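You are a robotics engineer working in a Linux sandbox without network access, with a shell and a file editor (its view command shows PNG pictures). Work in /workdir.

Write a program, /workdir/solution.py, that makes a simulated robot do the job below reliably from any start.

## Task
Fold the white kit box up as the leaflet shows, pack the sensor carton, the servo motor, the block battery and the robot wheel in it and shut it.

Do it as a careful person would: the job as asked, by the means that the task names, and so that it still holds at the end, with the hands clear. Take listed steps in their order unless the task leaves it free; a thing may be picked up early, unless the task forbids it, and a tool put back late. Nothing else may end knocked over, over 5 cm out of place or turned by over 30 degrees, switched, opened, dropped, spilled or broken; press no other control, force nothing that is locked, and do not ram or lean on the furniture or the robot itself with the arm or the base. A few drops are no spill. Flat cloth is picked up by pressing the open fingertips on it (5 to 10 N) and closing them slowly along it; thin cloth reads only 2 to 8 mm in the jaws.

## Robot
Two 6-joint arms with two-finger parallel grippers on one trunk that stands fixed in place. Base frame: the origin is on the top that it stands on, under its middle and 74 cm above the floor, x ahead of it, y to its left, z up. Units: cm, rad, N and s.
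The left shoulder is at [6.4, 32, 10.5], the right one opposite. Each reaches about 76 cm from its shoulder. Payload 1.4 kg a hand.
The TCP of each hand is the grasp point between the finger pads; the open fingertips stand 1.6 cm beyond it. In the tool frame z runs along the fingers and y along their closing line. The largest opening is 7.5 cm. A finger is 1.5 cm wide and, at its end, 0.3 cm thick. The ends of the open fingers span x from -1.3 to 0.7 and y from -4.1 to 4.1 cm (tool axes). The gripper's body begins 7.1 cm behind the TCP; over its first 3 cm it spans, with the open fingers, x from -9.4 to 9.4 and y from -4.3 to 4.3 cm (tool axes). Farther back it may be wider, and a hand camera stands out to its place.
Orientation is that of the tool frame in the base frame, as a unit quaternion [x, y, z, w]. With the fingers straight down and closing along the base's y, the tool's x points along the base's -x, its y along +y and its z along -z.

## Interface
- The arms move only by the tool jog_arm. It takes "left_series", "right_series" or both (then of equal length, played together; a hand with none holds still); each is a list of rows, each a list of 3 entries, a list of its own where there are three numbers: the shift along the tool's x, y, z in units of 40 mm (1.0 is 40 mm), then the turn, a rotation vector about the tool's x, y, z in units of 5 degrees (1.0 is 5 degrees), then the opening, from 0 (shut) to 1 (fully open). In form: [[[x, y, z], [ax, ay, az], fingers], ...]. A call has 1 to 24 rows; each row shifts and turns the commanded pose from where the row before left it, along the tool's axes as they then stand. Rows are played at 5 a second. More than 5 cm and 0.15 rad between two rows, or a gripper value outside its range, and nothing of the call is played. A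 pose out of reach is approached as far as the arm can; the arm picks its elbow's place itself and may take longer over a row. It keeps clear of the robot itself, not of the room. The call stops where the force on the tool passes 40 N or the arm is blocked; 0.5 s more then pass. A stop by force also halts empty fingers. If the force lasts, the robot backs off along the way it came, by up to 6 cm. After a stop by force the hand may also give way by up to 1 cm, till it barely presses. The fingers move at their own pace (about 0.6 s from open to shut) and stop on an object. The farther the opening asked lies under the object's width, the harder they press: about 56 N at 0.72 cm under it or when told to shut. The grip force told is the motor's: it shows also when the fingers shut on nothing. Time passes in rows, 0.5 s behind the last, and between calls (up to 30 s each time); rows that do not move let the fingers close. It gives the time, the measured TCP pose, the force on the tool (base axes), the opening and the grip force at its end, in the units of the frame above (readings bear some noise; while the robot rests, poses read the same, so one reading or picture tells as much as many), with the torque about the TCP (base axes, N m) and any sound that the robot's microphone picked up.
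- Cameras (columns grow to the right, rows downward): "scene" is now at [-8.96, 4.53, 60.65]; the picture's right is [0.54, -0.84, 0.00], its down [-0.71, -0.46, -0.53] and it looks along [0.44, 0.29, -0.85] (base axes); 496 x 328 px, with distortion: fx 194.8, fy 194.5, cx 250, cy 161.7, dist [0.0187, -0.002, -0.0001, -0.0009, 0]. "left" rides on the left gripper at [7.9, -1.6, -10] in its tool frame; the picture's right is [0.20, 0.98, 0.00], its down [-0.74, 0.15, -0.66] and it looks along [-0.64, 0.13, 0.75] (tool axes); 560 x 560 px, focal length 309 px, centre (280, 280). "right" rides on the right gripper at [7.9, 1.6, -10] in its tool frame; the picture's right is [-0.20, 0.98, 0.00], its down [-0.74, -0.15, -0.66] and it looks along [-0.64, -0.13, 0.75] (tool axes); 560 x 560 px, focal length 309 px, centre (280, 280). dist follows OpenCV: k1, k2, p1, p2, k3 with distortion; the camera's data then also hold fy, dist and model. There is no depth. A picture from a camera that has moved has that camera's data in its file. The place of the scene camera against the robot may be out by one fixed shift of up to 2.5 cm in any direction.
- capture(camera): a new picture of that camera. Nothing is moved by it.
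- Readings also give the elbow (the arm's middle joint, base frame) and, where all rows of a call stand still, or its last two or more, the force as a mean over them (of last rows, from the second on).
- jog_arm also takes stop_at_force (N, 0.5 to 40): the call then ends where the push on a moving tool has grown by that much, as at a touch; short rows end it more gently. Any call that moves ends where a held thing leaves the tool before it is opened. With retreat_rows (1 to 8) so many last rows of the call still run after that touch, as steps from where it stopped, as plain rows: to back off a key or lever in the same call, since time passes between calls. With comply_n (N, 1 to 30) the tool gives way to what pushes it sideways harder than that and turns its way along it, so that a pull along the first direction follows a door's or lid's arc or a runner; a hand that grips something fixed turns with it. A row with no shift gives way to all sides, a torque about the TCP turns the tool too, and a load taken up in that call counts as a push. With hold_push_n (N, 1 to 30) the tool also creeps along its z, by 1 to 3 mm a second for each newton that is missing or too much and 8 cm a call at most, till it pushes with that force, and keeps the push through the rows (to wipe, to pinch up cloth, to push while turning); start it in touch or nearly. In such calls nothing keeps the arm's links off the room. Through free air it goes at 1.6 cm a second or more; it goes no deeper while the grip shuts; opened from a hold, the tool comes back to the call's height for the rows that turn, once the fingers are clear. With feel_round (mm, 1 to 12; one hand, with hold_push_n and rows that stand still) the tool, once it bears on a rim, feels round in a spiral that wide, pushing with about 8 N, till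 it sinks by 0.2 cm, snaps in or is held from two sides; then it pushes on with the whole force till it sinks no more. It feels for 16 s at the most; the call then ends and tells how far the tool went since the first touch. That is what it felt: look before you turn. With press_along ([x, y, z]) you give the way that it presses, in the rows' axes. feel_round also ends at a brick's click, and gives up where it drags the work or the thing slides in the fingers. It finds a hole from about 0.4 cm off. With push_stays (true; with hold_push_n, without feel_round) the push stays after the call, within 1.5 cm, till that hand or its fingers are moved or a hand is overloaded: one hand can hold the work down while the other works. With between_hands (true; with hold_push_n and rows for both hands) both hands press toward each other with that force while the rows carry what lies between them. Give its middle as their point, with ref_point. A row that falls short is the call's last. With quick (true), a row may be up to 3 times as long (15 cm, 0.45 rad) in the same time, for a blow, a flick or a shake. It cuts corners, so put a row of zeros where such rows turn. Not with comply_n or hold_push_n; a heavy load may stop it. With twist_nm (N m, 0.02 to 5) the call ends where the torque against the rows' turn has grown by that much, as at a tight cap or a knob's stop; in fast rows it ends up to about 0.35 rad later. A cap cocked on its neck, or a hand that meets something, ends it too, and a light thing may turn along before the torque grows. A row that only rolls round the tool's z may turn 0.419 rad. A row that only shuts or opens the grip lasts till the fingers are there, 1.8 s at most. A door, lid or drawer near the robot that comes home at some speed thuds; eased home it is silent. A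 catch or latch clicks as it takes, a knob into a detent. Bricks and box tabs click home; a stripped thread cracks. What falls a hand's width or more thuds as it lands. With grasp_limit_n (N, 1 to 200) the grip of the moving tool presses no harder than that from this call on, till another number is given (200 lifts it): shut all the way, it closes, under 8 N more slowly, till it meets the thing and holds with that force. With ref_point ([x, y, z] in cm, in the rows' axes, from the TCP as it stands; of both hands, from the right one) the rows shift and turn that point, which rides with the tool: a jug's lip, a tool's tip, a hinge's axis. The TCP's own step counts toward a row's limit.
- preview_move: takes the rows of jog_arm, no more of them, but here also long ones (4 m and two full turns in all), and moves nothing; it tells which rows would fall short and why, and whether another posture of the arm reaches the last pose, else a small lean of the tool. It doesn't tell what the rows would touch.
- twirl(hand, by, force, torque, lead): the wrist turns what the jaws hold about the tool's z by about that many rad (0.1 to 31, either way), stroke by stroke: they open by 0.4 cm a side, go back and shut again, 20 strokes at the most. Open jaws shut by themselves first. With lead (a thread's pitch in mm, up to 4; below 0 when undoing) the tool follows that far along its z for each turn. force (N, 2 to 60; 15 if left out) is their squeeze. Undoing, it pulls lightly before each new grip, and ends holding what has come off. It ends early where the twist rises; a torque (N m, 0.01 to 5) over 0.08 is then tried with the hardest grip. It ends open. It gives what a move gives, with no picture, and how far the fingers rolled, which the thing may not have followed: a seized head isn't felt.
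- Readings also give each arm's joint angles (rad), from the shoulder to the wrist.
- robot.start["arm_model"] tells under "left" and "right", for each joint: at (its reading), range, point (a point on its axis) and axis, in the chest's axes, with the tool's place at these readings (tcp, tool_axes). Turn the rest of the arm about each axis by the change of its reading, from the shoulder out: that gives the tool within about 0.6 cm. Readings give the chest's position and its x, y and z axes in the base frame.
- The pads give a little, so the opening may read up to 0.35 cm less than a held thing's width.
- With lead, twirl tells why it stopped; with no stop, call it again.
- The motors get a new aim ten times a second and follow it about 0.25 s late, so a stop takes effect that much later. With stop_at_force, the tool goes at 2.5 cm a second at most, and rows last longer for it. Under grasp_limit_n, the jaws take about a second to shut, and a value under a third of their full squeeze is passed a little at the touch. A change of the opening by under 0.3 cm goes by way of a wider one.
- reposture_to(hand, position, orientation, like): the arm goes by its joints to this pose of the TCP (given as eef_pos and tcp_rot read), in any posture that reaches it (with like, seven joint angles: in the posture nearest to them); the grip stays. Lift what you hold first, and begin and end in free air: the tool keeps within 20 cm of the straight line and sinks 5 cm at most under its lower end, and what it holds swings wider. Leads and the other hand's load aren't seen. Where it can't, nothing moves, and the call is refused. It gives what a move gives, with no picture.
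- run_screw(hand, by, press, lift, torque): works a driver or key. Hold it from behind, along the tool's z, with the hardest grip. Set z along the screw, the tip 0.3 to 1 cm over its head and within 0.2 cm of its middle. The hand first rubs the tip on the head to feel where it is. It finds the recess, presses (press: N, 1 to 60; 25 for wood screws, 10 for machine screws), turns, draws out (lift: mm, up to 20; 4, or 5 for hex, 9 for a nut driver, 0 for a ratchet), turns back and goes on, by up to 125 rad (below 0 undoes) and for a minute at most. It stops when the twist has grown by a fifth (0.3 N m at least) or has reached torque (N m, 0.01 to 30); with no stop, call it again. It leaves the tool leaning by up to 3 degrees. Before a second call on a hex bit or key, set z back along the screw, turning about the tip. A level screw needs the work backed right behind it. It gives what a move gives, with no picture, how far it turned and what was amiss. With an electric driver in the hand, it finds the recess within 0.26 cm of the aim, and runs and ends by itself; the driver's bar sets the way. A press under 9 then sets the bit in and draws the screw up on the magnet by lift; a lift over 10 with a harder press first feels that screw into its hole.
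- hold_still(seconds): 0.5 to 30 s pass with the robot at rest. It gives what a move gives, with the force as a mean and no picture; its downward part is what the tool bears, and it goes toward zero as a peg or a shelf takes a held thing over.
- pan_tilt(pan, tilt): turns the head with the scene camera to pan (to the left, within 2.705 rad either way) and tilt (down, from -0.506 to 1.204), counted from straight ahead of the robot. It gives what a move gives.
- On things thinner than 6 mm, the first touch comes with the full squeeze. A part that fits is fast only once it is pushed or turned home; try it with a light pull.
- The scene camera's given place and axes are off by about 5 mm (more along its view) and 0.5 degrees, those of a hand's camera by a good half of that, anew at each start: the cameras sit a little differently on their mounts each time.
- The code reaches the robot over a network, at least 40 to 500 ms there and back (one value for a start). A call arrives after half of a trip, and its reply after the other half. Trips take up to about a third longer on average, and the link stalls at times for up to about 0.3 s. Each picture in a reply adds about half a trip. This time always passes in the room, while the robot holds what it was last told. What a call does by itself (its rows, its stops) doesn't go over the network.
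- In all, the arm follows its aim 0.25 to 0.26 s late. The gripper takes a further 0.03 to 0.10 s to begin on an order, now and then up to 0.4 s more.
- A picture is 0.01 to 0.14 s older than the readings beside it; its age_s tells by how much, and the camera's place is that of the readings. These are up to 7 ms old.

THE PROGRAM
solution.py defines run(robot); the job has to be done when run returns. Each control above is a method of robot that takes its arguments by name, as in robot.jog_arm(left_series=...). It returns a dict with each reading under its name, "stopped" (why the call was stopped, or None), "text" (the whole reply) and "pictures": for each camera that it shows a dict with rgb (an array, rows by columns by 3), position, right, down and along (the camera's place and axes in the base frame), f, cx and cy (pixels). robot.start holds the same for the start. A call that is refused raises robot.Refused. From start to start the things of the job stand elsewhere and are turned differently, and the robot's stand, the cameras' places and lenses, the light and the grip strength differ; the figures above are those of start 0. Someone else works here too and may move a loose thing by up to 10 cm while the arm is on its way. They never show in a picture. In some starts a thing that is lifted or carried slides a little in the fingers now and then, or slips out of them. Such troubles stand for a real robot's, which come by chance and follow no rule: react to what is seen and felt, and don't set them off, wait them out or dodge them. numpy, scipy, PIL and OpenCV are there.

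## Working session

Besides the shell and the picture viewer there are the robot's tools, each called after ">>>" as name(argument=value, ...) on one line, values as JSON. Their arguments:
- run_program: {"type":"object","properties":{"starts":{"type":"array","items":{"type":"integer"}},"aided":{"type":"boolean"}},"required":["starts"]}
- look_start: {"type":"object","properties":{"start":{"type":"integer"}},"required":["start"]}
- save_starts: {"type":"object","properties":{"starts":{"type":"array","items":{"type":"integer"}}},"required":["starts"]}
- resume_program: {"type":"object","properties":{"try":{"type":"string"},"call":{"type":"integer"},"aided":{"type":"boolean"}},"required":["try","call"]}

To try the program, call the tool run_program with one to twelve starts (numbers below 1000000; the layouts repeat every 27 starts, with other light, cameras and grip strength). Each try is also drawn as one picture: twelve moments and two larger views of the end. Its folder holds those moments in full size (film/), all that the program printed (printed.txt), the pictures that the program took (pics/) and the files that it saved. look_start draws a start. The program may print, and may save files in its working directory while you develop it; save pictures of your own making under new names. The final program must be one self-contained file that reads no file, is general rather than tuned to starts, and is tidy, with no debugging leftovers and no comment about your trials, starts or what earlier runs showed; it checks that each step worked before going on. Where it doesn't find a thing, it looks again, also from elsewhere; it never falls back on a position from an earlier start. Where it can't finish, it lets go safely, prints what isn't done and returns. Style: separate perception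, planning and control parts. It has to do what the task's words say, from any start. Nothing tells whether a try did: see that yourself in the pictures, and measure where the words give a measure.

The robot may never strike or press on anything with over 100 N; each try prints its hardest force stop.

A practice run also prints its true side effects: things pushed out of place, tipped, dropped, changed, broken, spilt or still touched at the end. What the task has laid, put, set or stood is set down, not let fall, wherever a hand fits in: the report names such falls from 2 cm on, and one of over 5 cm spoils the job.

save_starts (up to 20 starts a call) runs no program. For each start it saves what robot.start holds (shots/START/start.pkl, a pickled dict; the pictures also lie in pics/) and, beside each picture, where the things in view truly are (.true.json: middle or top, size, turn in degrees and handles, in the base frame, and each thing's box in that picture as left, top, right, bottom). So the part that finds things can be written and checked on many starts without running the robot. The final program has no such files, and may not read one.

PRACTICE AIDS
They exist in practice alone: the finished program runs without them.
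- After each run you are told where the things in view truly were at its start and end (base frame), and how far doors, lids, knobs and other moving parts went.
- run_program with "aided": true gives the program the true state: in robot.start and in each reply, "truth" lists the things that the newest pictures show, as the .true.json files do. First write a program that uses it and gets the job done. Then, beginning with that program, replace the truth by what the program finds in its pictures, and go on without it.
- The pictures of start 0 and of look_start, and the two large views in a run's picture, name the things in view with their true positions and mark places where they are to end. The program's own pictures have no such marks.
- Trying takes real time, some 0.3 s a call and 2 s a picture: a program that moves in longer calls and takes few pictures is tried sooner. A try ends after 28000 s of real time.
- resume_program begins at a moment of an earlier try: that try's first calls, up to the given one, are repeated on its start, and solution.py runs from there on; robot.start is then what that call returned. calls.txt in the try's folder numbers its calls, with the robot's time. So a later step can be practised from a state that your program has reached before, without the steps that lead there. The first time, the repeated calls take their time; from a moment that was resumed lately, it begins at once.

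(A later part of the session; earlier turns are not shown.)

```bash
cd /workdir; wc -l src/*.py dev/harness.py exp/c2.py exp/t.py; cat exp/c2.py exp/t.py; cat mk.sh last.sh
```

```text
  204 src/a_geometry.py
  354 src/b_track.py
  186 src/c_plan.py
  354 src/c_shapes.py
  187 src/c_zplanner.py
  114 src/d_control.py
  234 src/e_job.py
  117 dev/harness.py
   52 exp/c2.py
    7 exp/t.py
 1809 total
SIM=dict(box=(25.6,-11.7,101),angles={'right side':70,'left side':84})
def mk(A,step):
    k,n=step
    if k=='lift': return EdgeLift(A,n),{n:15}
    if k=='over': return Overbend(A,n,145 if n in WALLS else 172,('bottom',) if n in WALLS else ('lid',)),{n:86 if n in WALLS else 100}
    if k=='ear': return EarFold(A,n),{n:90}
    if k=='sq': return Slide(A,np.zeros((1,3)),[n]),{n:90}
    if k=='roll': return FrontRoll(A),{h:90 for h in FRONT_PARTS}
    if k=='lidlift': return LidLift(A),{'back wall':17}
    if k=='swing': return LidSwing(A),{'back wall':45}
    if k=='shut': return LidShut(A),{}
def once(d,k,n):
    if k=='lift': d.lift_edge(n)
    if k=='over': d.STEP=0 if n in WALLS else 7; d.overbend(n,145 if n in WALLS else 172,('bottom',) if n in WALLS else ('lid',),30 if n in WALLS else 12)
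    if k=='ear': d.fold_ear(n)
    if k=='sq' and d.angles[n]<83: d.square(n)
    if k=='roll': d.STEP=5; d.roll_front()
    if k=='lidlift': d.lift_lid()
    if k=='swing': d.STEP=8; d.raise_back()
    if k=='shut': d.STEP=6; d.shut_lid()
def good(d,k,n):
    A=d.angles
    return {'lift':lambda:A[n]+(A['wall top'] if n=='inner wall' else 0)>10,'over':lambda:A[n]>70,'ear':lambda:A[n]>70,'sq':lambda:A[n]>80,'roll':lambda:A['inner wall']>80,'lidlift':lambda:A['back wall']>10,'swing':lambda:A['back wall']>35,'shut':lambda:A['lid']>80}[k]()
def do(d,step):
    k,n=step; print('==',k,SHORT.get(n,''))
    for i in range(3):
        try: once(d,k,n)
        except Blocked as e:
            print('BLOCKED',str(e)[:70]); hand=d.choice[1]; h=d.here(hand); h=h.but(opening=max(h.opening,2) if k!='lift' else 7.5); d.follow(hand,[h,h,h.shifted(2*Z),h.shifted(5*Z)],200)
            d.holding={o:s.but(force=0*Z) for o,s in d.holding.items()}; d.let_go(OTHER[hand]); d.E.box_may_have_moved(.5,.03); d.look(hand); d.note('rec',hand)
        d.STEP=0
        if good(d,k,n): break
    else: d.mark('fail'); raise Failed(str(step))
    d.mark(k+SHORT.get(n,''))
def group(d,steps):
    steps=list(steps)
    while steps:
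        A=dict(d.angles); T=[]
        for s in steps[:4]: t,e=mk(A,s); T.append(t); A={**A,**e}
        d.make_room(T); do(d,steps.pop(0))
def drag(d):
    class T(Task):
        options=[(0,(y,)) for y in range(0,360,45)]
        def legs(s,y):
            a=Stop([-2,0,CARD],hanging(level(y)),7.0); p=a.but(force=-10*Z); b=p.seen_from(np.array([3,4,0.]),turn(Z,.3))
            return [[from_above(a,7),a.shifted(.7*Z)],through([a.shifted(.7*Z),a,p]),through([p,b],.7,.05),through([b,b.but(force=0*Z),from_above(b,7)])]
    hand,(dn,mv,up)=d.begin(T(d.angles)); d.follow(hand,dn); d.note('down',hand); d.follow(hand,mv); d.note('moved',hand); d.follow(hand,up); d.note('up',hand)
    if not d.sim:
        b=d.things()['white kit box']; d.E.place_box([*b['centre'][:2],np.radians(b['yaw']-90)],.3,.02)
    d.look(hand)
GROUPS=[[('lift',('side',1)),('over',('side',1)),('lift',('side',-1)),('over',('side',-1))],[('lift','inner wall')],[('ear',('front ear',-1)),('ear',('front ear',1))],[('ear',('back ear',-1)),('ear',('back ear',1))],[('sq',('side',1)),('sq',('side',-1)),('roll',None)],
 [('lift',('wing',1)),('over',('wing',1))],[('lift',('wing',-1)),('over',('wing',-1))],[('lift','flap'),('over','flap')],[('lidlift',None),('swing',None),('shut',None)]]
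SIM=dict(box=(25.6,-11.7,101),catch=True)
def main(d):
    if not d.sim:
        for h in HANDS: d.park(h)
        for h in HANDS: d.calibrate(h); d.park(h)
        d.mark('cal')
    for g in GROUPS[:5] if d.sim else GROUPS: group(d,g)
#!/bin/bash
cat src/[a-e]_*.py dev/harness.py "$@" > solution.py; python3 -m py_compile solution.py
#!/bin/bash
n=$(ls -d runs/* | tail -1 | cut -c6-8); date +%T
for d in runs/${n}_*; do echo $d; grep -v '^\.\.\.\.' $d/printed.txt | grep -v "${G:-^  look . True}" | tail -${T:-60} | cut -c1-${W:-190}; done
```

```bash
cd /workdir; cat src/a_geometry.py
```

```text
"""Folds the kit box, packs the four parts into it and shuts it.

Lengths are in cm, angles of hinges in degrees, other angles in rad. The box frame has u toward the
front wall, v to the left of that and z up, with its origin on the table under the middle of the bottom.
"""
import copy
import functools
import itertools

import cv2
import numpy as np
from scipy.ndimage import map_coordinates
from scipy.sparse import coo_matrix
from scipy.sparse.csgraph import dijkstra
from scipy.spatial import ConvexHull
from scipy.spatial.transform import Rotation

# ======================================================================================================
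# Models: the arms, the hands and the box
# ======================================================================================================

HANDS = ('left', 'right')
SIDE = {'left': 1, 'right': -1}
OTHER = {'left': 'right', 'right': 'left'}
X, Y, Z = np.eye(3)


def unit(v):
    v = np.asarray(v, float)
    return v / (np.linalg.norm(v, axis=-1, keepdims=True) + 1e-12)


def skew(v):
    return np.array([[0, -v[2], v[1]], [v[2], 0, -v[0]], [-v[1], v[0], 0]])


def turn(axis, angle):
    """Rotation matrices about a unit axis, for one angle or an array of them."""
    k, a = skew(axis), np.asarray(angle, float)[..., None, None]
    return np.eye(3) + np.sin(a) * k + (1 - np.cos(a)) * (k @ k)


def from_rotvec(w):
    return cv2.Rodrigues(np.array(w, float))[0]


def to_rotvec(R):
    return Rotation.from_matrix(R).as_rotvec()


def frame(fingers, closing):
    """The tool's axes for these directions of the fingers and of their closing line."""
    z = unit(fingers)
    y = unit(np.asarray(closing, float) - z * (z @ closing))
    return np.array([skew(y) @ z, y, z]).T


JOINT_MIN = np.array([-2.583, -1.536, 0.035, -1.536, 0.035, -2.059])
JOINT_MAX = np.array([3.019, 2.059, 3.054, 1.536, 3.107, 2.059])
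JOINT_STIFFNESS = np.array([80, 80, 80, 10.5, 10.5, 10.5])
JOINT_LAG = np.radians([0.28, 0.55, 0.5, 0.52, 0.52, 0.4])
UPPER_ARM, FOREARM, WRIST = 26.4, np.array([24.5, 0, 6.0]), 7.4
WRIST_TO_TCP = np.array([4.4, 0, 16.63])
FLANGE = turn(Y, np.pi / 2)
FULL_OPENING = 7.5
JAW_STEP = 0.33  # the least change of the opening that the jaws make directly
TIP_Z = 1.6
CAMERA_PLACE = {hand: np.array([7.9, -1.6 * s, -10]) for hand, s in SIDE.items()}
CAMERA_AXES = {hand: Rotation.from_matrix(np.array([[0.2 * s, 0.98, 0], [-0.74, 0.15 * s, -0.66], [-0.64, 0.13 * s, 0.75]]).T).as_matrix()
               for hand, s in SIDE.items()}


def shoulder(hand):
    return np.array([6.0, 30.0 * SIDE[hand], 10.5])


def arm_chain(hand, q):
    """Points on the six joint axes, these axes, and the TCP's position and axes."""
    s, q = -SIDE[hand], np.moveaxis(np.asarray(q, float), -1, 0)
    base = turn(Z, s * q[0])
    upper = base @ turn(Y, q[1])
    fore = upper @ turn(Y, q[2] - np.pi / 2)
    link = fore @ turn(Y, q[3])
    wrist = link @ turn(Z, -s * (q[4] - np.pi / 2))
    R = wrist @ turn(X, s * q[5]) @ FLANGE
    points = [shoulder(hand) + 0 * base[..., 0], shoulder(hand) + 2 * base[..., 0]]
    points.append(points[-1] + UPPER_ARM * upper[..., 2])
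    points.append(points[-1] + fore @ FOREARM)
    points += [points[-1] + WRIST * link[..., 0]] * 2
    axes = [s * base[..., 2], base[..., 1], base[..., 1], base[..., 1], -s * link[..., 2], s * wrist[..., 0]]
    return points, axes, points[-1] + R @ WRIST_TO_TCP, R


def forward(hand, q):
    return arm_chain(hand, q)[2:]


def inverse(hand, p, R):
    """Joint angles for TCP poses, and their margin to the nearest limit (negative: out of reach)."""
    s = -SIDE[hand]
    w = p - R @ WRIST_TO_TCP - shoulder(hand)
    azimuth = np.arctan2(w[..., 1], w[..., 0])
    M = turn(Z, -azimuth) @ R @ FLANGE.T
    yaw = np.arcsin(np.clip(M[..., 1, 0], -1, 1))
    pitch = (np.arctan2(-M[..., 2, 0], M[..., 0, 0]) + np.pi / 2) % (2 * np.pi) - np.pi / 2
    N = turn(Z, -yaw) @ turn(Y, -pitch) @ M
    out = np.hypot(w[..., 0], w[..., 1]) - 2 - WRIST * np.cos(pitch)
    up = w[..., 2] + WRIST * np.sin(pitch)
    span, fore = np.hypot(out, up), np.linalg.norm(FOREARM)
    bend = np.arccos(np.clip((span ** 2 - UPPER_ARM ** 2 - fore ** 2) / (2 * UPPER_ARM * fore), -1, 1))
    lift = np.arctan2(out, up) - np.arctan2(fore * np.sin(bend), UPPER_ARM + fore * np.cos(bend))
    elbow = bend + np.arctan2(FOREARM[2], FOREARM[0])
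    q = np.stack([s * azimuth, lift, elbow, pitch - lift - elbow + np.pi / 2, np.pi / 2 - s * yaw,
                  s * np.arctan2(N[..., 2, 1], N[..., 1, 1])], -1)
    margin = np.minimum(np.minimum(q - JOINT_MIN, JOINT_MAX - q).min(-1), (UPPER_ARM + fore - span) / 8)
    return q, margin


def jacobian(hand, q, at):
    """Motion (rows: shift, turn) of the tool at the place `at` for each joint (columns)."""
    points, axes, _, _ = arm_chain(hand, q)
    return np.array([np.r_[np.cross(a, at - p), a] for p, a in zip(points, axes)]).T


def fingertip(finger, opening):
    """The end of a finger (+1 or -1; 0 for the point between them) in the tool frame."""
    return np.array([0.1, finger * opening / 2, TIP_Z])


# Cross-sections of a finger from its tip back: z, x of the back edge, and its thickness.
FINGER_SECTIONS = ((1.6, -0.5, 0.22), (-1.45, -3.8, 0.62), (-3.3, -6.3, 1.45), (-4.4, -9.2, 1.9), (-7.1, -9.4, 2.7))
FINGER_FRONT = 0.7


class Panel:
    """A rigid piece of the blank: its outline lying flat, its hinge and the edges that are cut."""

    def __init__(self, parent, pivot, axis, outline, cuts):
        self.parent, self.outline = parent, np.array(outline, float)
        self.pivot, self.axis = np.array([*pivot, CARD / 2]), np.array([*axis, 0.0])
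        ends = np.roll(self.outline, -1, 0)
        normals = unit((ends - self.outline) @ [[0, -1], [1, 0]])
        self.normals = normals * np.sign(((self.outline - self.outline.mean(0)) * normals).sum(1))[:, None]
        self.cuts = [(self.outline[i], ends[i], self.normals[i]) for i in cuts]


CARD = 0.3
HALF_WIDTH, HALF_LENGTH, WALL = 8.15, 6.66, 4.69


def blank_panels():
    def both(half):
        return half + [(u, -v) for u, v in half[::-1]]

    panels = {
        'bottom': Panel(None, (0, 0), (0, 0), both([(6.66, 8.15), (-6.66, 8.15)]), ()),
        'front wall': Panel('bottom', (6.66, 0), (0, -1), both([(11.35, 8.27), (7.2, 8.27), (6.66, 8.15)]), (0, 4)),
        'wall top': Panel('front wall', (11.35, 0), (0, -1), both([(12.03, 7.85), (11.35, 7.88)]), ()),
        'inner wall': Panel('wall top', (12.03, 0), (0, -1), both([(16.4, 7.55), (12.03, 7.85)]), (0, 2)),
        'back wall': Panel('bottom', (-6.66, 0), (0, 1), both([(-6.66, 8.14), (-11.38, 8.14)]), (0, 2)),
        'lid': Panel('back wall', (-11.38, 0), (0, 1), both([(-11.38, 7.72), (-23.63, 7.72)]), ()),
        'flap': Panel('lid', (-23.63, 0), (0, 1), both([(-23.63, 7.17), (-27.48, 6.08)]), (0, 1, 2)),
    }
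    panels['inner wall'].cuts.append((np.array([16.4, -2.75]), np.array([16.4, 2.75]), X[:2]))
    for s in (1, -1):
        m = np.array([1, s])
        panels['side', s] = Panel('bottom', m * (0, 8.15), (s, 0),
                                  m * [(6.33, 8.15), (6.33, 12.84), (-6.33, 12.84), (-6.33, 8.15)], (1,))
        panels['front ear', s] = Panel(('side', s), m * (6.33, 10), (0, -1), m * [
            (6.33, 8.47), (12.24, 8.47), (12.24, 11.62), (10.25, 12.64), (6.33, 12.64)], range(4))
        panels['back ear', s] = Panel(('side', s), m * (-6.33, 10), (0, 1), m * [
            (-6.33, 8.48), (-11.78, 8.48), (-11.78, 11.62), (-9.78, 12.65), (-6.33, 12.65)], range(4))
        panels['wing', s] = Panel('lid', m * (-17, 7.72), (s, 0), m * [
            (-12.1, 7.72), (-12.2, 8.45), (-12.75, 9.25), (-13.6, 10.0), (-14.8, 10.8), (-16.35, 11.55),
            (-21.45, 11.53), (-22.85, 7.72)], range(7))
        panels['inner wall'].cuts.append((m * (16.72, 2.9), m * (16.72, 6.05), X[:2]))
        panels['bottom'].cuts += [(m * (5.76, 2.58), m * (5.76, 6.32), X[:2]), (m * (6.24, 2.58), m * (6.24, 6.32), -X[:2])]
    return panels


PANELS = blank_panels()
HINGES = [name for name in PANELS if name != 'bottom']
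WALLS = ('side', 1), ('side', -1)
FRONT_PARTS = 'front wall', 'wall top', 'inner wall'
LID_PARTS = 'back wall', 'lid', 'flap', ('wing', 1), ('wing', -1)


@functools.lru_cache(maxsize=4096)
def bent(name, angle):
    panel = PANELS[name]
    R = turn(panel.axis, np.radians(angle))
    return R, panel.pivot - R @ panel.pivot


def placement(name, angles):
    """The rotation and the shift that take a panel from the flat blank to its place in the box frame."""
    if name == 'bottom':
        return np.eye(3), np.zeros(3)
    (R, t), (S, u) = placement(PANELS[name].parent, angles), bent(name, float(angles.get(name, 0)))
    return R @ S, t + R @ u


def fold(angles):
    return {name: placement(name, angles) for name in PANELS}
```

```bash
cd /workdir; cat src/c_shapes.py
```

```text
# ------------------------------------------------------------------------------------------------------
# The hands' paths for each fold, in the box frame. A path is a list of legs, each a list of stops: the
# first leg leads from a hover to just short of the card, the last one away from it.
# ------------------------------------------------------------------------------------------------------

CREASE = 1.7  # N cm that each cm of a crease resists with, once it is bent by ELASTIC degrees
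ELASTIC = 14


def level(degrees):
    return np.array([np.cos(np.radians(degrees)), np.sin(np.radians(degrees)), 0])


def hanging(blades, lean=(0, 0, 0)):
    """Tool axes with the fingers down and their blades toward `blades`; the wrist then leans by `lean` degrees."""
    return from_rotvec(np.radians(skew(Z) @ lean)) @ frame(-Z, skew(Z) @ blades)


def leans(along, across, out):
    """Leans of the wrist along the direction `out` and across it."""
    return [a * out + b * np.cross(Z, out) for a in along for b in across]


def flank(axes, direction, opening, finger):
    """The line along a finger, or along both shut fingers, that leads in this direction.

    Gives its end at the tip, in the tool frame, and its slope toward the tip, in the box frame.
    """
    points = []
    for z, back, thick in FINGER_SECTIONS[:2]:
        half = np.array([(FINGER_FRONT - back) / 2, thick / (1 + abs(finger)), 0])
        rim = half * (direction @ axes)
        middle = np.array([FINGER_FRONT - half[0], finger * (opening + thick) / 2, z])
        points.append(middle + half * rim / np.hypot(np.linalg.norm(rim), 0.1 * half[0]))
    slope = points[0] - points[1]
    return points[0], axes @ slope / slope[2]


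def push_on(name, angles, rim, inward, bite, axes, force=0.0, gap=0.0, opening=0.0, finger=0):
    """A finger on the outside of a panel, `bite` past the place `rim` on its edge (as the blank lies flat)."""
    R, t = placement(name, angles)
    outside = -R[:, 2]
    point, slope = flank(axes, -outside, opening, finger)
    off_face = max(slope @ outside, 0)
    away = unit(outside - slope * off_face / (slope @ slope))
    depth = slope if off_face > 0 else R @ inward + R @ np.cross(inward, Z) * (slope @ R @ np.cross(inward, Z))
    place = R @ [*rim, 0] + t + bite * depth + gap * away
    place[2] = max(place[2], 0.15)
    return Stop(place, axes, opening, point, -force * away)


def tip_on(name, angles, spot, axes, force=0.0, gap=0.0, opening=0.0, finger=0):
    """A fingertip on the outside of a panel, at this spot (as the blank lies flat)."""
    R, t = placement(name, angles)
    return Stop(R @ [*spot, -gap] + t, axes, opening, flank(axes, R[:, 2], opening, finger)[0], force * R[:, 2])


def pinch_on(name, angles, spot, axes, opening=0.0):
    """The fingertips on both faces of a panel, at this spot (as the blank lies flat)."""
    R, t = placement(name, angles)
    return Stop(R @ [*spot, CARD / 2] + t, axes, opening)


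def from_above(stop, height):
    return stop.but(place=stop.place * [1, 1, 0] + max(height, stop.place[2] + 1.5) * Z, force=np.zeros(3))


HOLD_SPOTS = {'bottom': ((-4, 0, 4), (-5, 0, 5)), 'front wall': ((9,), (-4, 0, 4)), 'back wall': ((-9,), (-4, 0, 4)),
              'lid': ((-13.5, -17.5, -21), (-4.5, 0, 4.5))}


@functools.cache
def hold_options(name):
    """Where a hand can press the box down by this panel: places, tool axes, points of the tool, and costs.

    A flat panel is pressed with the fingertips, the top of a standing wall with the sloping backs of the fingers.
    """
    if name in WALLS:
        out, point = name[1] * Y, np.array([-1.2, 0, 0.95])
        spots = [(u, name[1] * HALF_WIDTH, WALL + CARD / 2) for u in (1.5, 3, 4.2)]
        axes = [turn(Y, np.radians(sway)) @ hanging(turn(Z, np.radians(yaw)) @ out, lean * turn(Z, np.radians(yaw)) @ out)
                for lean in (32, 43) for sway in (-20, 0, 20) for yaw in (-40, -20, 0, 20, 40)]
        costs = [1.5 * abs(a[2, 1]) + 0.8 * abs(a[0, 2]) + abs(a[2, 2] + 0.73) for a in axes]
    else:
        spots, point = list(itertools.product(*HOLD_SPOTS[name], [CARD])), fingertip(0, 0)
        tilts = [0 * X] + [size * level(way) for size in (15, 30, 42) for way in range(0, 360, 30)]
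        axes = [hanging(level(yaw), lean) for lean in tilts for yaw in range(0, 360, 45)]
        costs = [0.8 * (1 + a[2, 2]) for a in axes]
    return np.repeat(spots, len(axes), 0), np.tile(axes, (len(spots), 1, 1)), np.tile(point, (len(spots) * len(axes), 1)), np.tile(costs, len(spots))


def way_into(hold):
    """The stops from a hover to a hold."""
    light = hold.but(force=np.zeros(3))
    if hold.place[2] > 1:
        return [light.shifted(1.5 * Z + 4 * np.sign(hold.place[1]) * Y), light.shifted(Z), light, hold]
    return [from_above(light, 6), light.shifted(0.7 * Z), light, hold]


class Task:
    """One piece of folding: the options for the working hand, each with a cost, and the path of each."""

    hold_on, hold_force, options, backed, least_worth, touching = (), 14, (), (), -0.6, BLADE_BALLS

    def __init__(self, angles):
        self.angles = self.still = dict(angles)
        self.states, self.near, self.facing = [self.angles], np.zeros(3), np.zeros(3)

    def legs(self, *option):
        raise NotImplementedError

    def paths(self):
        return [(cost, option, [stop for leg in self.legs(*option) for stop in leg[:-1:3] + leg[-1:]]) for cost, option in self.options]


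# Panels with a free edge: a place on the crease, the way out from it, and how far the edge lies.
LEAVES = {'inner wall': ((11.7, 0), X, 4.7), 'flap': ((-23.63, 0), -X, 3.85)}
LEAVES.update({('side', s): ((0, 8.15 * s), s * Y, 4.69) for s in (1, -1)})
LEAVES.update({('wing', s): ((-18.9, 7.72 * s), s * Y, 3.82) for s in (1, -1)})


class EdgeLift(Task):
    """One finger pins the card short of a crease while the other lifts the edge beyond it by friction.

    The squeeze that lifts is bounded by the friction of the pinning finger, which therefore presses hard.
    """

    PRESS, SPAN = 32, 6.9
    touching, least_worth = 0, 0

    def __init__(self, angles, name):
        super().__init__(angles)
        crease, self.out, self.length = LEAVES[name]
        self.hinges = ('wall top', name) if name == 'inner wall' else (name,)
        self.start, self.end = sum(angles[hinge] for hinge in self.hinges), 32 + 11 * len(self.hinges)
        self.inset = self.SPAN - self.length
        self.anchor = self.near = np.array([*crease, CARD]) - self.inset * self.out
        self.backed, self.still = [self.anchor + self.SPAN * self.out], {**angles, **{hinge: 0 for hinge in self.hinges}}
        free = 3.5 if name in WALLS or name == 'flap' else 1.6
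        self.options = [(abs(sway) / 12 + abs(along) / 30, (finger, sway, along))
                        for finger in (1, -1) for sway in (0, -5, 5, -10, 10) for along in (0, -free, free)]

    def edge(self, angle):
        a = np.radians(angle)
        return np.array([self.inset + self.length * np.cos(a), self.length * np.sin(a)]) + CARD / 2 * np.array([np.sin(a), -1 - np.cos(a)])

    def legs(self, finger, sway, along):
        def stop(tilt, opening, press=0.0, share=0.0, shut=False):
            axes = turn(self.out, np.radians(sway)) @ frame(self.out * np.sin(tilt) - Z * np.cos(tilt), self.out * finger)
            between_tips = finger * opening * share * Y
            return Stop(self.anchor + along * np.cross(Z, self.out) + axes @ between_tips, axes, spans[-1] - 1.2 if shut else min(opening, FULL_OPENING),
                        fingertip(-finger, opening) + between_tips, -press * Z - 3 * shut * self.out)

        flat = np.arctan2(-CARD, self.edge(self.start)[0])
        bite = self.edge(self.start) @ [-np.sin(flat), np.cos(flat)]
        edges = [self.edge(angle) for angle in np.arange(self.start, self.end + 1, 3)]
        tilts = [np.arctan2(e[1], e[0]) - np.arcsin(bite / np.linalg.norm(e)) for e in edges]
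        spans = [e @ [np.cos(tilt), np.sin(tilt)] for e, tilt in zip(edges, tilts)]
        ready, seated, free = stop(flat, FULL_OPENING), flat - 0.012, stop(tilts[-1], FULL_OPENING)
        pinned, gripping = stop(seated, FULL_OPENING, self.PRESS - 2, 0.15), stop(seated, spans[0], self.PRESS, 0.15, True)
        braced = [pinned.but(force=pinned.force - push * self.out) for push in (0.7, 1.4, 2.1, 2.7)]
        return [[ready.shifted(6 * Z), ready.shifted(0.6 * Z)], through([ready.shifted(0.6 * Z), ready, pinned]) + braced, [gripping],
                [stop(tilt, span, self.PRESS, 0, True) for tilt, span in zip(tilts[1:], spans[1:])],
                [stop(tilts[-1], spans[-1] + more, press) for more, press in ((0.3, 25), (0.7, 18), (1.1, 10), (1.1, 4))] +
                [free.shifted(0.3 * Z), free.shifted(4 * Z)]]


class Overbend(Task):
    """Takes a panel that is off the table far past upright, so that it springs back to about upright."""

    def __init__(self, angles, name, end, hold_on):
        super().__init__(angles)
        self.name, self.end, self.hold_on = name, end, hold_on
        crease, self.out, self.length = LEAVES[name]
        self.width = np.ptp(PANELS[name].outline @ np.cross(self.out, Z)[:2])
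        self.near, self.rim = np.array([*crease, 0]), crease + self.length * self.out[:2]
        self.states = [{**angles, name: angle} for angle in np.linspace(angles[name], end, 5)]
        self.options = [(abs(out - 25) / 40 + abs(across) / 80 + (blades % 180 > 0) / 10, (blades, out, across))
                        for blades in range(0, 181, 45) for out in (5, 15, 28) for across in (-30, -15, 0, 15, 30)]

    def legs(self, blades, out, across):
        beside = np.cross(self.out, Z)
        axes = hanging(turn(Z, np.radians(blades)) @ beside, out * self.out + across * beside)

        def at(angle, **how):
            return push_on(self.name, {**self.angles, self.name: angle}, self.rim, -self.out, 1.2, axes, **how)

        start, torque = self.angles[self.name], CREASE * self.width
        arc = [at(a, force=torque * min(1, 0.3 + (a - start) / ELASTIC) / np.interp(a, (15, 70, 100), (0.6 * self.length, self.length, self.length - 0.9)))
               for a in np.linspace(start, self.end, int((self.end - start) / 8) + 2)]
        back = [at(a, force=torque * share / self.length) for a, share in np.linspace((self.end, 0.7), (85, 0), 6)[1:]]
        ready, clear = at(start, gap=1.8), at(70, gap=0.8)
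        return [[from_above(ready, 7), ready], [at(start, gap=0.8)] + arc, back + [clear, from_above(clear, 7)]]


class EarFold(Task):
    """A fingertip sweeps an ear round. It pushes low and leans off the card, so that the side hardly tilts."""

    def __init__(self, angles, name, end=162):
        super().__init__(angles)
        self.name, self.end, self.mirror = name, end, np.array([1 if name[0] == 'front ear' else -1, name[1], 0])
        self.states = [{**angles, name: angle} for angle in np.linspace(angles[name], end, 6)]
        self.hold_on, self.near = ('bottom', 'back wall' if self.mirror[0] > 0 else 'front wall'), 3 * self.mirror
        self.facing = self.mirror * X
        self.options = [(np.linalg.norm(lean) / 50 + abs(blades) / 200, (blades, lean))
                        for blades in (0, 15, -15) for lean in leans((-10, 5, 20), (-15, 0, 15), X)]

    def legs(self, blades, lean):
        def at(angle, **how):
            angles, toward, leaning = {**self.angles, self.name: angle}, level(blades) * self.mirror, lean * self.mirror
            outside = -placement(self.name, angles)[0][:, 2]
            overhang = np.degrees(np.arctan(flank(hanging(toward, leaning), -outside, 0, 0)[1] @ outside))
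            leaning = leaning + max(0, overhang + np.interp(angle, (50, 90, 140), (6, -6, 2))) * unit(outside * [1, 1, 0])
            return tip_on(self.name, angles, (10.8, 8.85) * self.mirror[:2], hanging(toward, leaning), **how)

        start, rest = self.angles[self.name], max(self.end / 2, self.angles[self.name])
        arc = [at(a, force=a / 60) for a in np.linspace(start, self.end, int((self.end - start) / 9) + 2)]
        ready, clear = at(start, gap=1.3), at(rest - 10, gap=0.6)
        return [[from_above(ready, 7), ready], arc, [at(a) for a in np.linspace(self.end - 10, rest, 7)] + [clear, from_above(clear, 7)]]


class FrontRoll(Task):
    """Rolls front wall, wall top and inner wall up over the ears, and squeezes the double wall till its tabs catch.

    Once the front wall stands, one finger pushes the inner wall over and down while the other comes to back the front wall.
    """

    hold_on, hold_force = ('bottom',), 22
    options = [(abs(v) / 8 + abs(across) / 60 + abs(out - 25) / 30, (blades, v, out, across))
               for blades in (1, -1) for v in (-2, 0, 2) for out in (20, 28) for across in (-40, -30, -15, 0, 15, 30, 40)]
    # The leading fingertip's u and z, the share of the lean that is left, the opening, and the push along u and z.
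    OVER_AND_DOWN = ((5.4, 8.0, 1, 0, -6, -1), (4.3, 7.5, 1, 3.5, -5.5, -4.5), (3.5, 6.7, 1, 6, -4, -7), (3.2, 5.8, 1, 4.4, -4, -9),
                     (3.0, 4.5, 0.9, 4.2, -3, -11), (3.0, 3, 0.5, 3.9, -1, -9), (3.2, 1.7, 0.1, 3.7, 0, -4), (4.6, 1.5, 0, 2.3, 0, 0))

    def __init__(self, angles):
        super().__init__(angles)
        self.states, self.near = [self.raised(wall) for wall in np.linspace(angles['front wall'], 90, 5)], np.array([-4, 0, 0])

    def raised(self, wall):
        give = min((wall - self.angles['front wall']) / 2, 8)
        return {**self.angles, 'front wall': wall, **{name: self.angles[name] + give for name in FRONT_PARTS[1:]}}

    def legs(self, blades, v, out, across):
        def axes(share):
            return hanging(blades * Y, share * out * X + across * Y)

        def at(wall, **how):
            return push_on('inner wall', self.raised(wall), (16.4, v), -X, np.interp(wall, (10, 50), (1.3, 2)), axes(1), finger=finger, **how)

        finger, start = -int(np.sign(axes(1)[0, 1])), self.angles['front wall']
        up = [at(wall, force=np.interp(wall - start, (0, 8, 70), (1.5, 4, 3))) for wall in np.linspace(start, 84, int(abs(84 - start) / 5) + 2)]
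        over = [Stop((u, up[-1].place[1], z), axes(share), opening, fingertip(finger, opening), (along, 0, down))
                for u, z, share, opening, along, down in self.OVER_AND_DOWN if u < up[-1].place[0]]
        shut = Stop([HALF_LENGTH - 0.36, *over[-1].place[1:]], axes(0), 0.0)
        ready, free = at(start, gap=2.2), shut.but(opening=3.0)
        return [[from_above(ready, 7), ready], [at(start, gap=1.1)] + up + through(up[-1:] + over, 0.6), [shut] * 3,
                through([shut, shut.but(force=-20 * Z), shut]), [free, free, from_above(free, 7)]]


class LidLift(Task):
    """Takes a standing wing between the fingers and lifts the lid by it, so far that it stays off the table.

    Where the hand turns less than the lid does, the wing pivots between the pads.
    """

    hold_on, hold_force = ('bottom',), 22
    options = [((first - last) / 70, (s, first, last)) for s in (1, -1) for first in (-40, -25, -10, 5) for last in {first, -40, -55} if last <= first]

    def __init__(self, angles):
        super().__init__(angles)
        self.near = np.array([-3, 0, 0])
        self.states = [{**angles, 'back wall': wall, 'lid': lid} for wall, lid in np.linspace((angles['back wall'], angles['lid']), (48, 7), 11)]

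    def legs(self, s, first, last):
        stops, bend = [], {('wing', s): np.clip(self.angles['wing', s], 90, 105)}
        for angles, lean in zip(self.states, np.radians(np.linspace(first, last, len(self.states)))):
            wing = placement(('wing', s), {**angles, **bend})[0]
            axes = frame(wing @ [-np.sin(lean), -s * np.cos(lean), 0], -s * wing[:, 2])
            lift = placement('lid', angles)[0][:, 2] * min(len(stops), 2.5)
            stops.append(pinch_on(('wing', s), {**angles, **bend}, (-18.5, 9.2 * s), axes).but(force=lift))
        ready, rest = stops[0].but(opening=3.0), stops[4].but(force=np.zeros(3))
        free = rest.but(opening=3.0)
        return [[from_above(ready, 7), ready], stops[:1] * 2, stops, stops[-2:4:-1] + [rest, free, free, free.backed(5)]]


class LidSwing(Task):
    """A finger behind the lid brings the back wall upright and swings the lid on, till both have turned by `end`.

    It pushes upward as much as it can: a level push would bend the lid's crease before that of the back wall.
    """

    HELD_TILL = 138
    hold_on, hold_force = WALLS, 20
    options = [(abs(v) / 10 + abs(across) / 60 + abs(out - 42) / 50 + (blades % 180 > 0) / 5, (blades, v, out, across))
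               for blades in range(0, 181, 45) for v in (-4, 0, 4) for out in (30, 42) for across in (-35, -18, 0, 18, 35)]

    def __init__(self, angles, end=106):
        super().__init__(angles)
        self.start, self.end, self.near = angles['back wall'] + angles['lid'], end, np.array([-2, 0, 0])
        self.states = [self.swung(total) for total in np.linspace(self.start, min(end, self.HELD_TILL), 8)]

    def swung(self, total):
        wall = min(total - self.angles['lid'] - min((total - self.start) / 2, 8), 90)
        return {**self.angles, 'back wall': wall, 'lid': total - wall}

    def at(self, total, option, **how):
        blades, v, out, across = option
        axes = hanging(turn(Z, np.radians(blades)) @ Y, -np.interp(total, (70, 130), (out, 20)) * X + across * Y)
        return push_on('lid', self.swung(total), (-23.63, v), X, np.interp(total, (20, 85, 110, 180), (2.2, 5, 5, 2.5)), axes, **how)

    def arc(self, start, end, option, **how):
        return [self.at(total, option, **how) for total in np.linspace(start, end, int(abs(end - start) / 4) + 2)]

    def approach(self, option):
        ready = self.at(self.start, option, gap=1.3)
        return [from_above(ready.backed(4), 7), ready.backed(4), ready]

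    def legs(self, *option):
        clear = self.at(45, option, gap=1.5)
        return [self.approach(option), self.arc(self.start, self.end, option, force=2),
                self.arc(self.end, 45, option)[1::2] + [clear, clear.backed(5)]]


class LidShut(LidSwing):
    def __init__(self, angles):
        super().__init__(angles, 180)

    def legs(self, *option):
        shut = self.at(180, option, force=8)
        return [self.approach(option), self.arc(self.start, self.HELD_TILL, option, force=2),
                self.arc(self.HELD_TILL, 178, option, force=2)[1:], [self.at(180, option, force=5), shut, shut],
                [self.at(180, option), from_above(shut, 9)]]


class Slide(Task):
    """Takes a wall between the fingers and slides the box through these poses, given in its own present frame."""

    def __init__(self, angles, poses, walls=(*WALLS, 'front wall')):
        super().__init__(angles)
        self.poses, self.still = poses, {}
        walls = [name for name in walls if angles[name] > 60]
        self.options = [(abs(lean) / 40 + 0.2 * (name != 'front wall'), (name, blades, lean))
                        for name in walls for blades in (1, -1) for lean in (-30, -15, 0, 15, 30)]

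    def legs(self, name, blades, lean):
        along, middle = (Y, (HALF_LENGTH - 0.35) * X) if name == 'front wall' else (X, name[1] * (HALF_WIDTH + 0.1) * Y)
        grip = Stop(middle + 2.4 * Z - blades * along, hanging(blades * along, lean * along), 0.0)
        way = [grip.seen_from(np.array([u, v, 0.2]), turn(Z, yaw)) for u, v, yaw in self.poses]
        ready, down = grip.but(opening=4.0), way[-1].shifted(-0.2 * Z)
        free = down.but(opening=3.5)
        return [[from_above(ready, 7), ready], [grip, grip], through([grip] + way, 1.5, 0.08) + [down], [free, free, from_above(free, 7)]]
```

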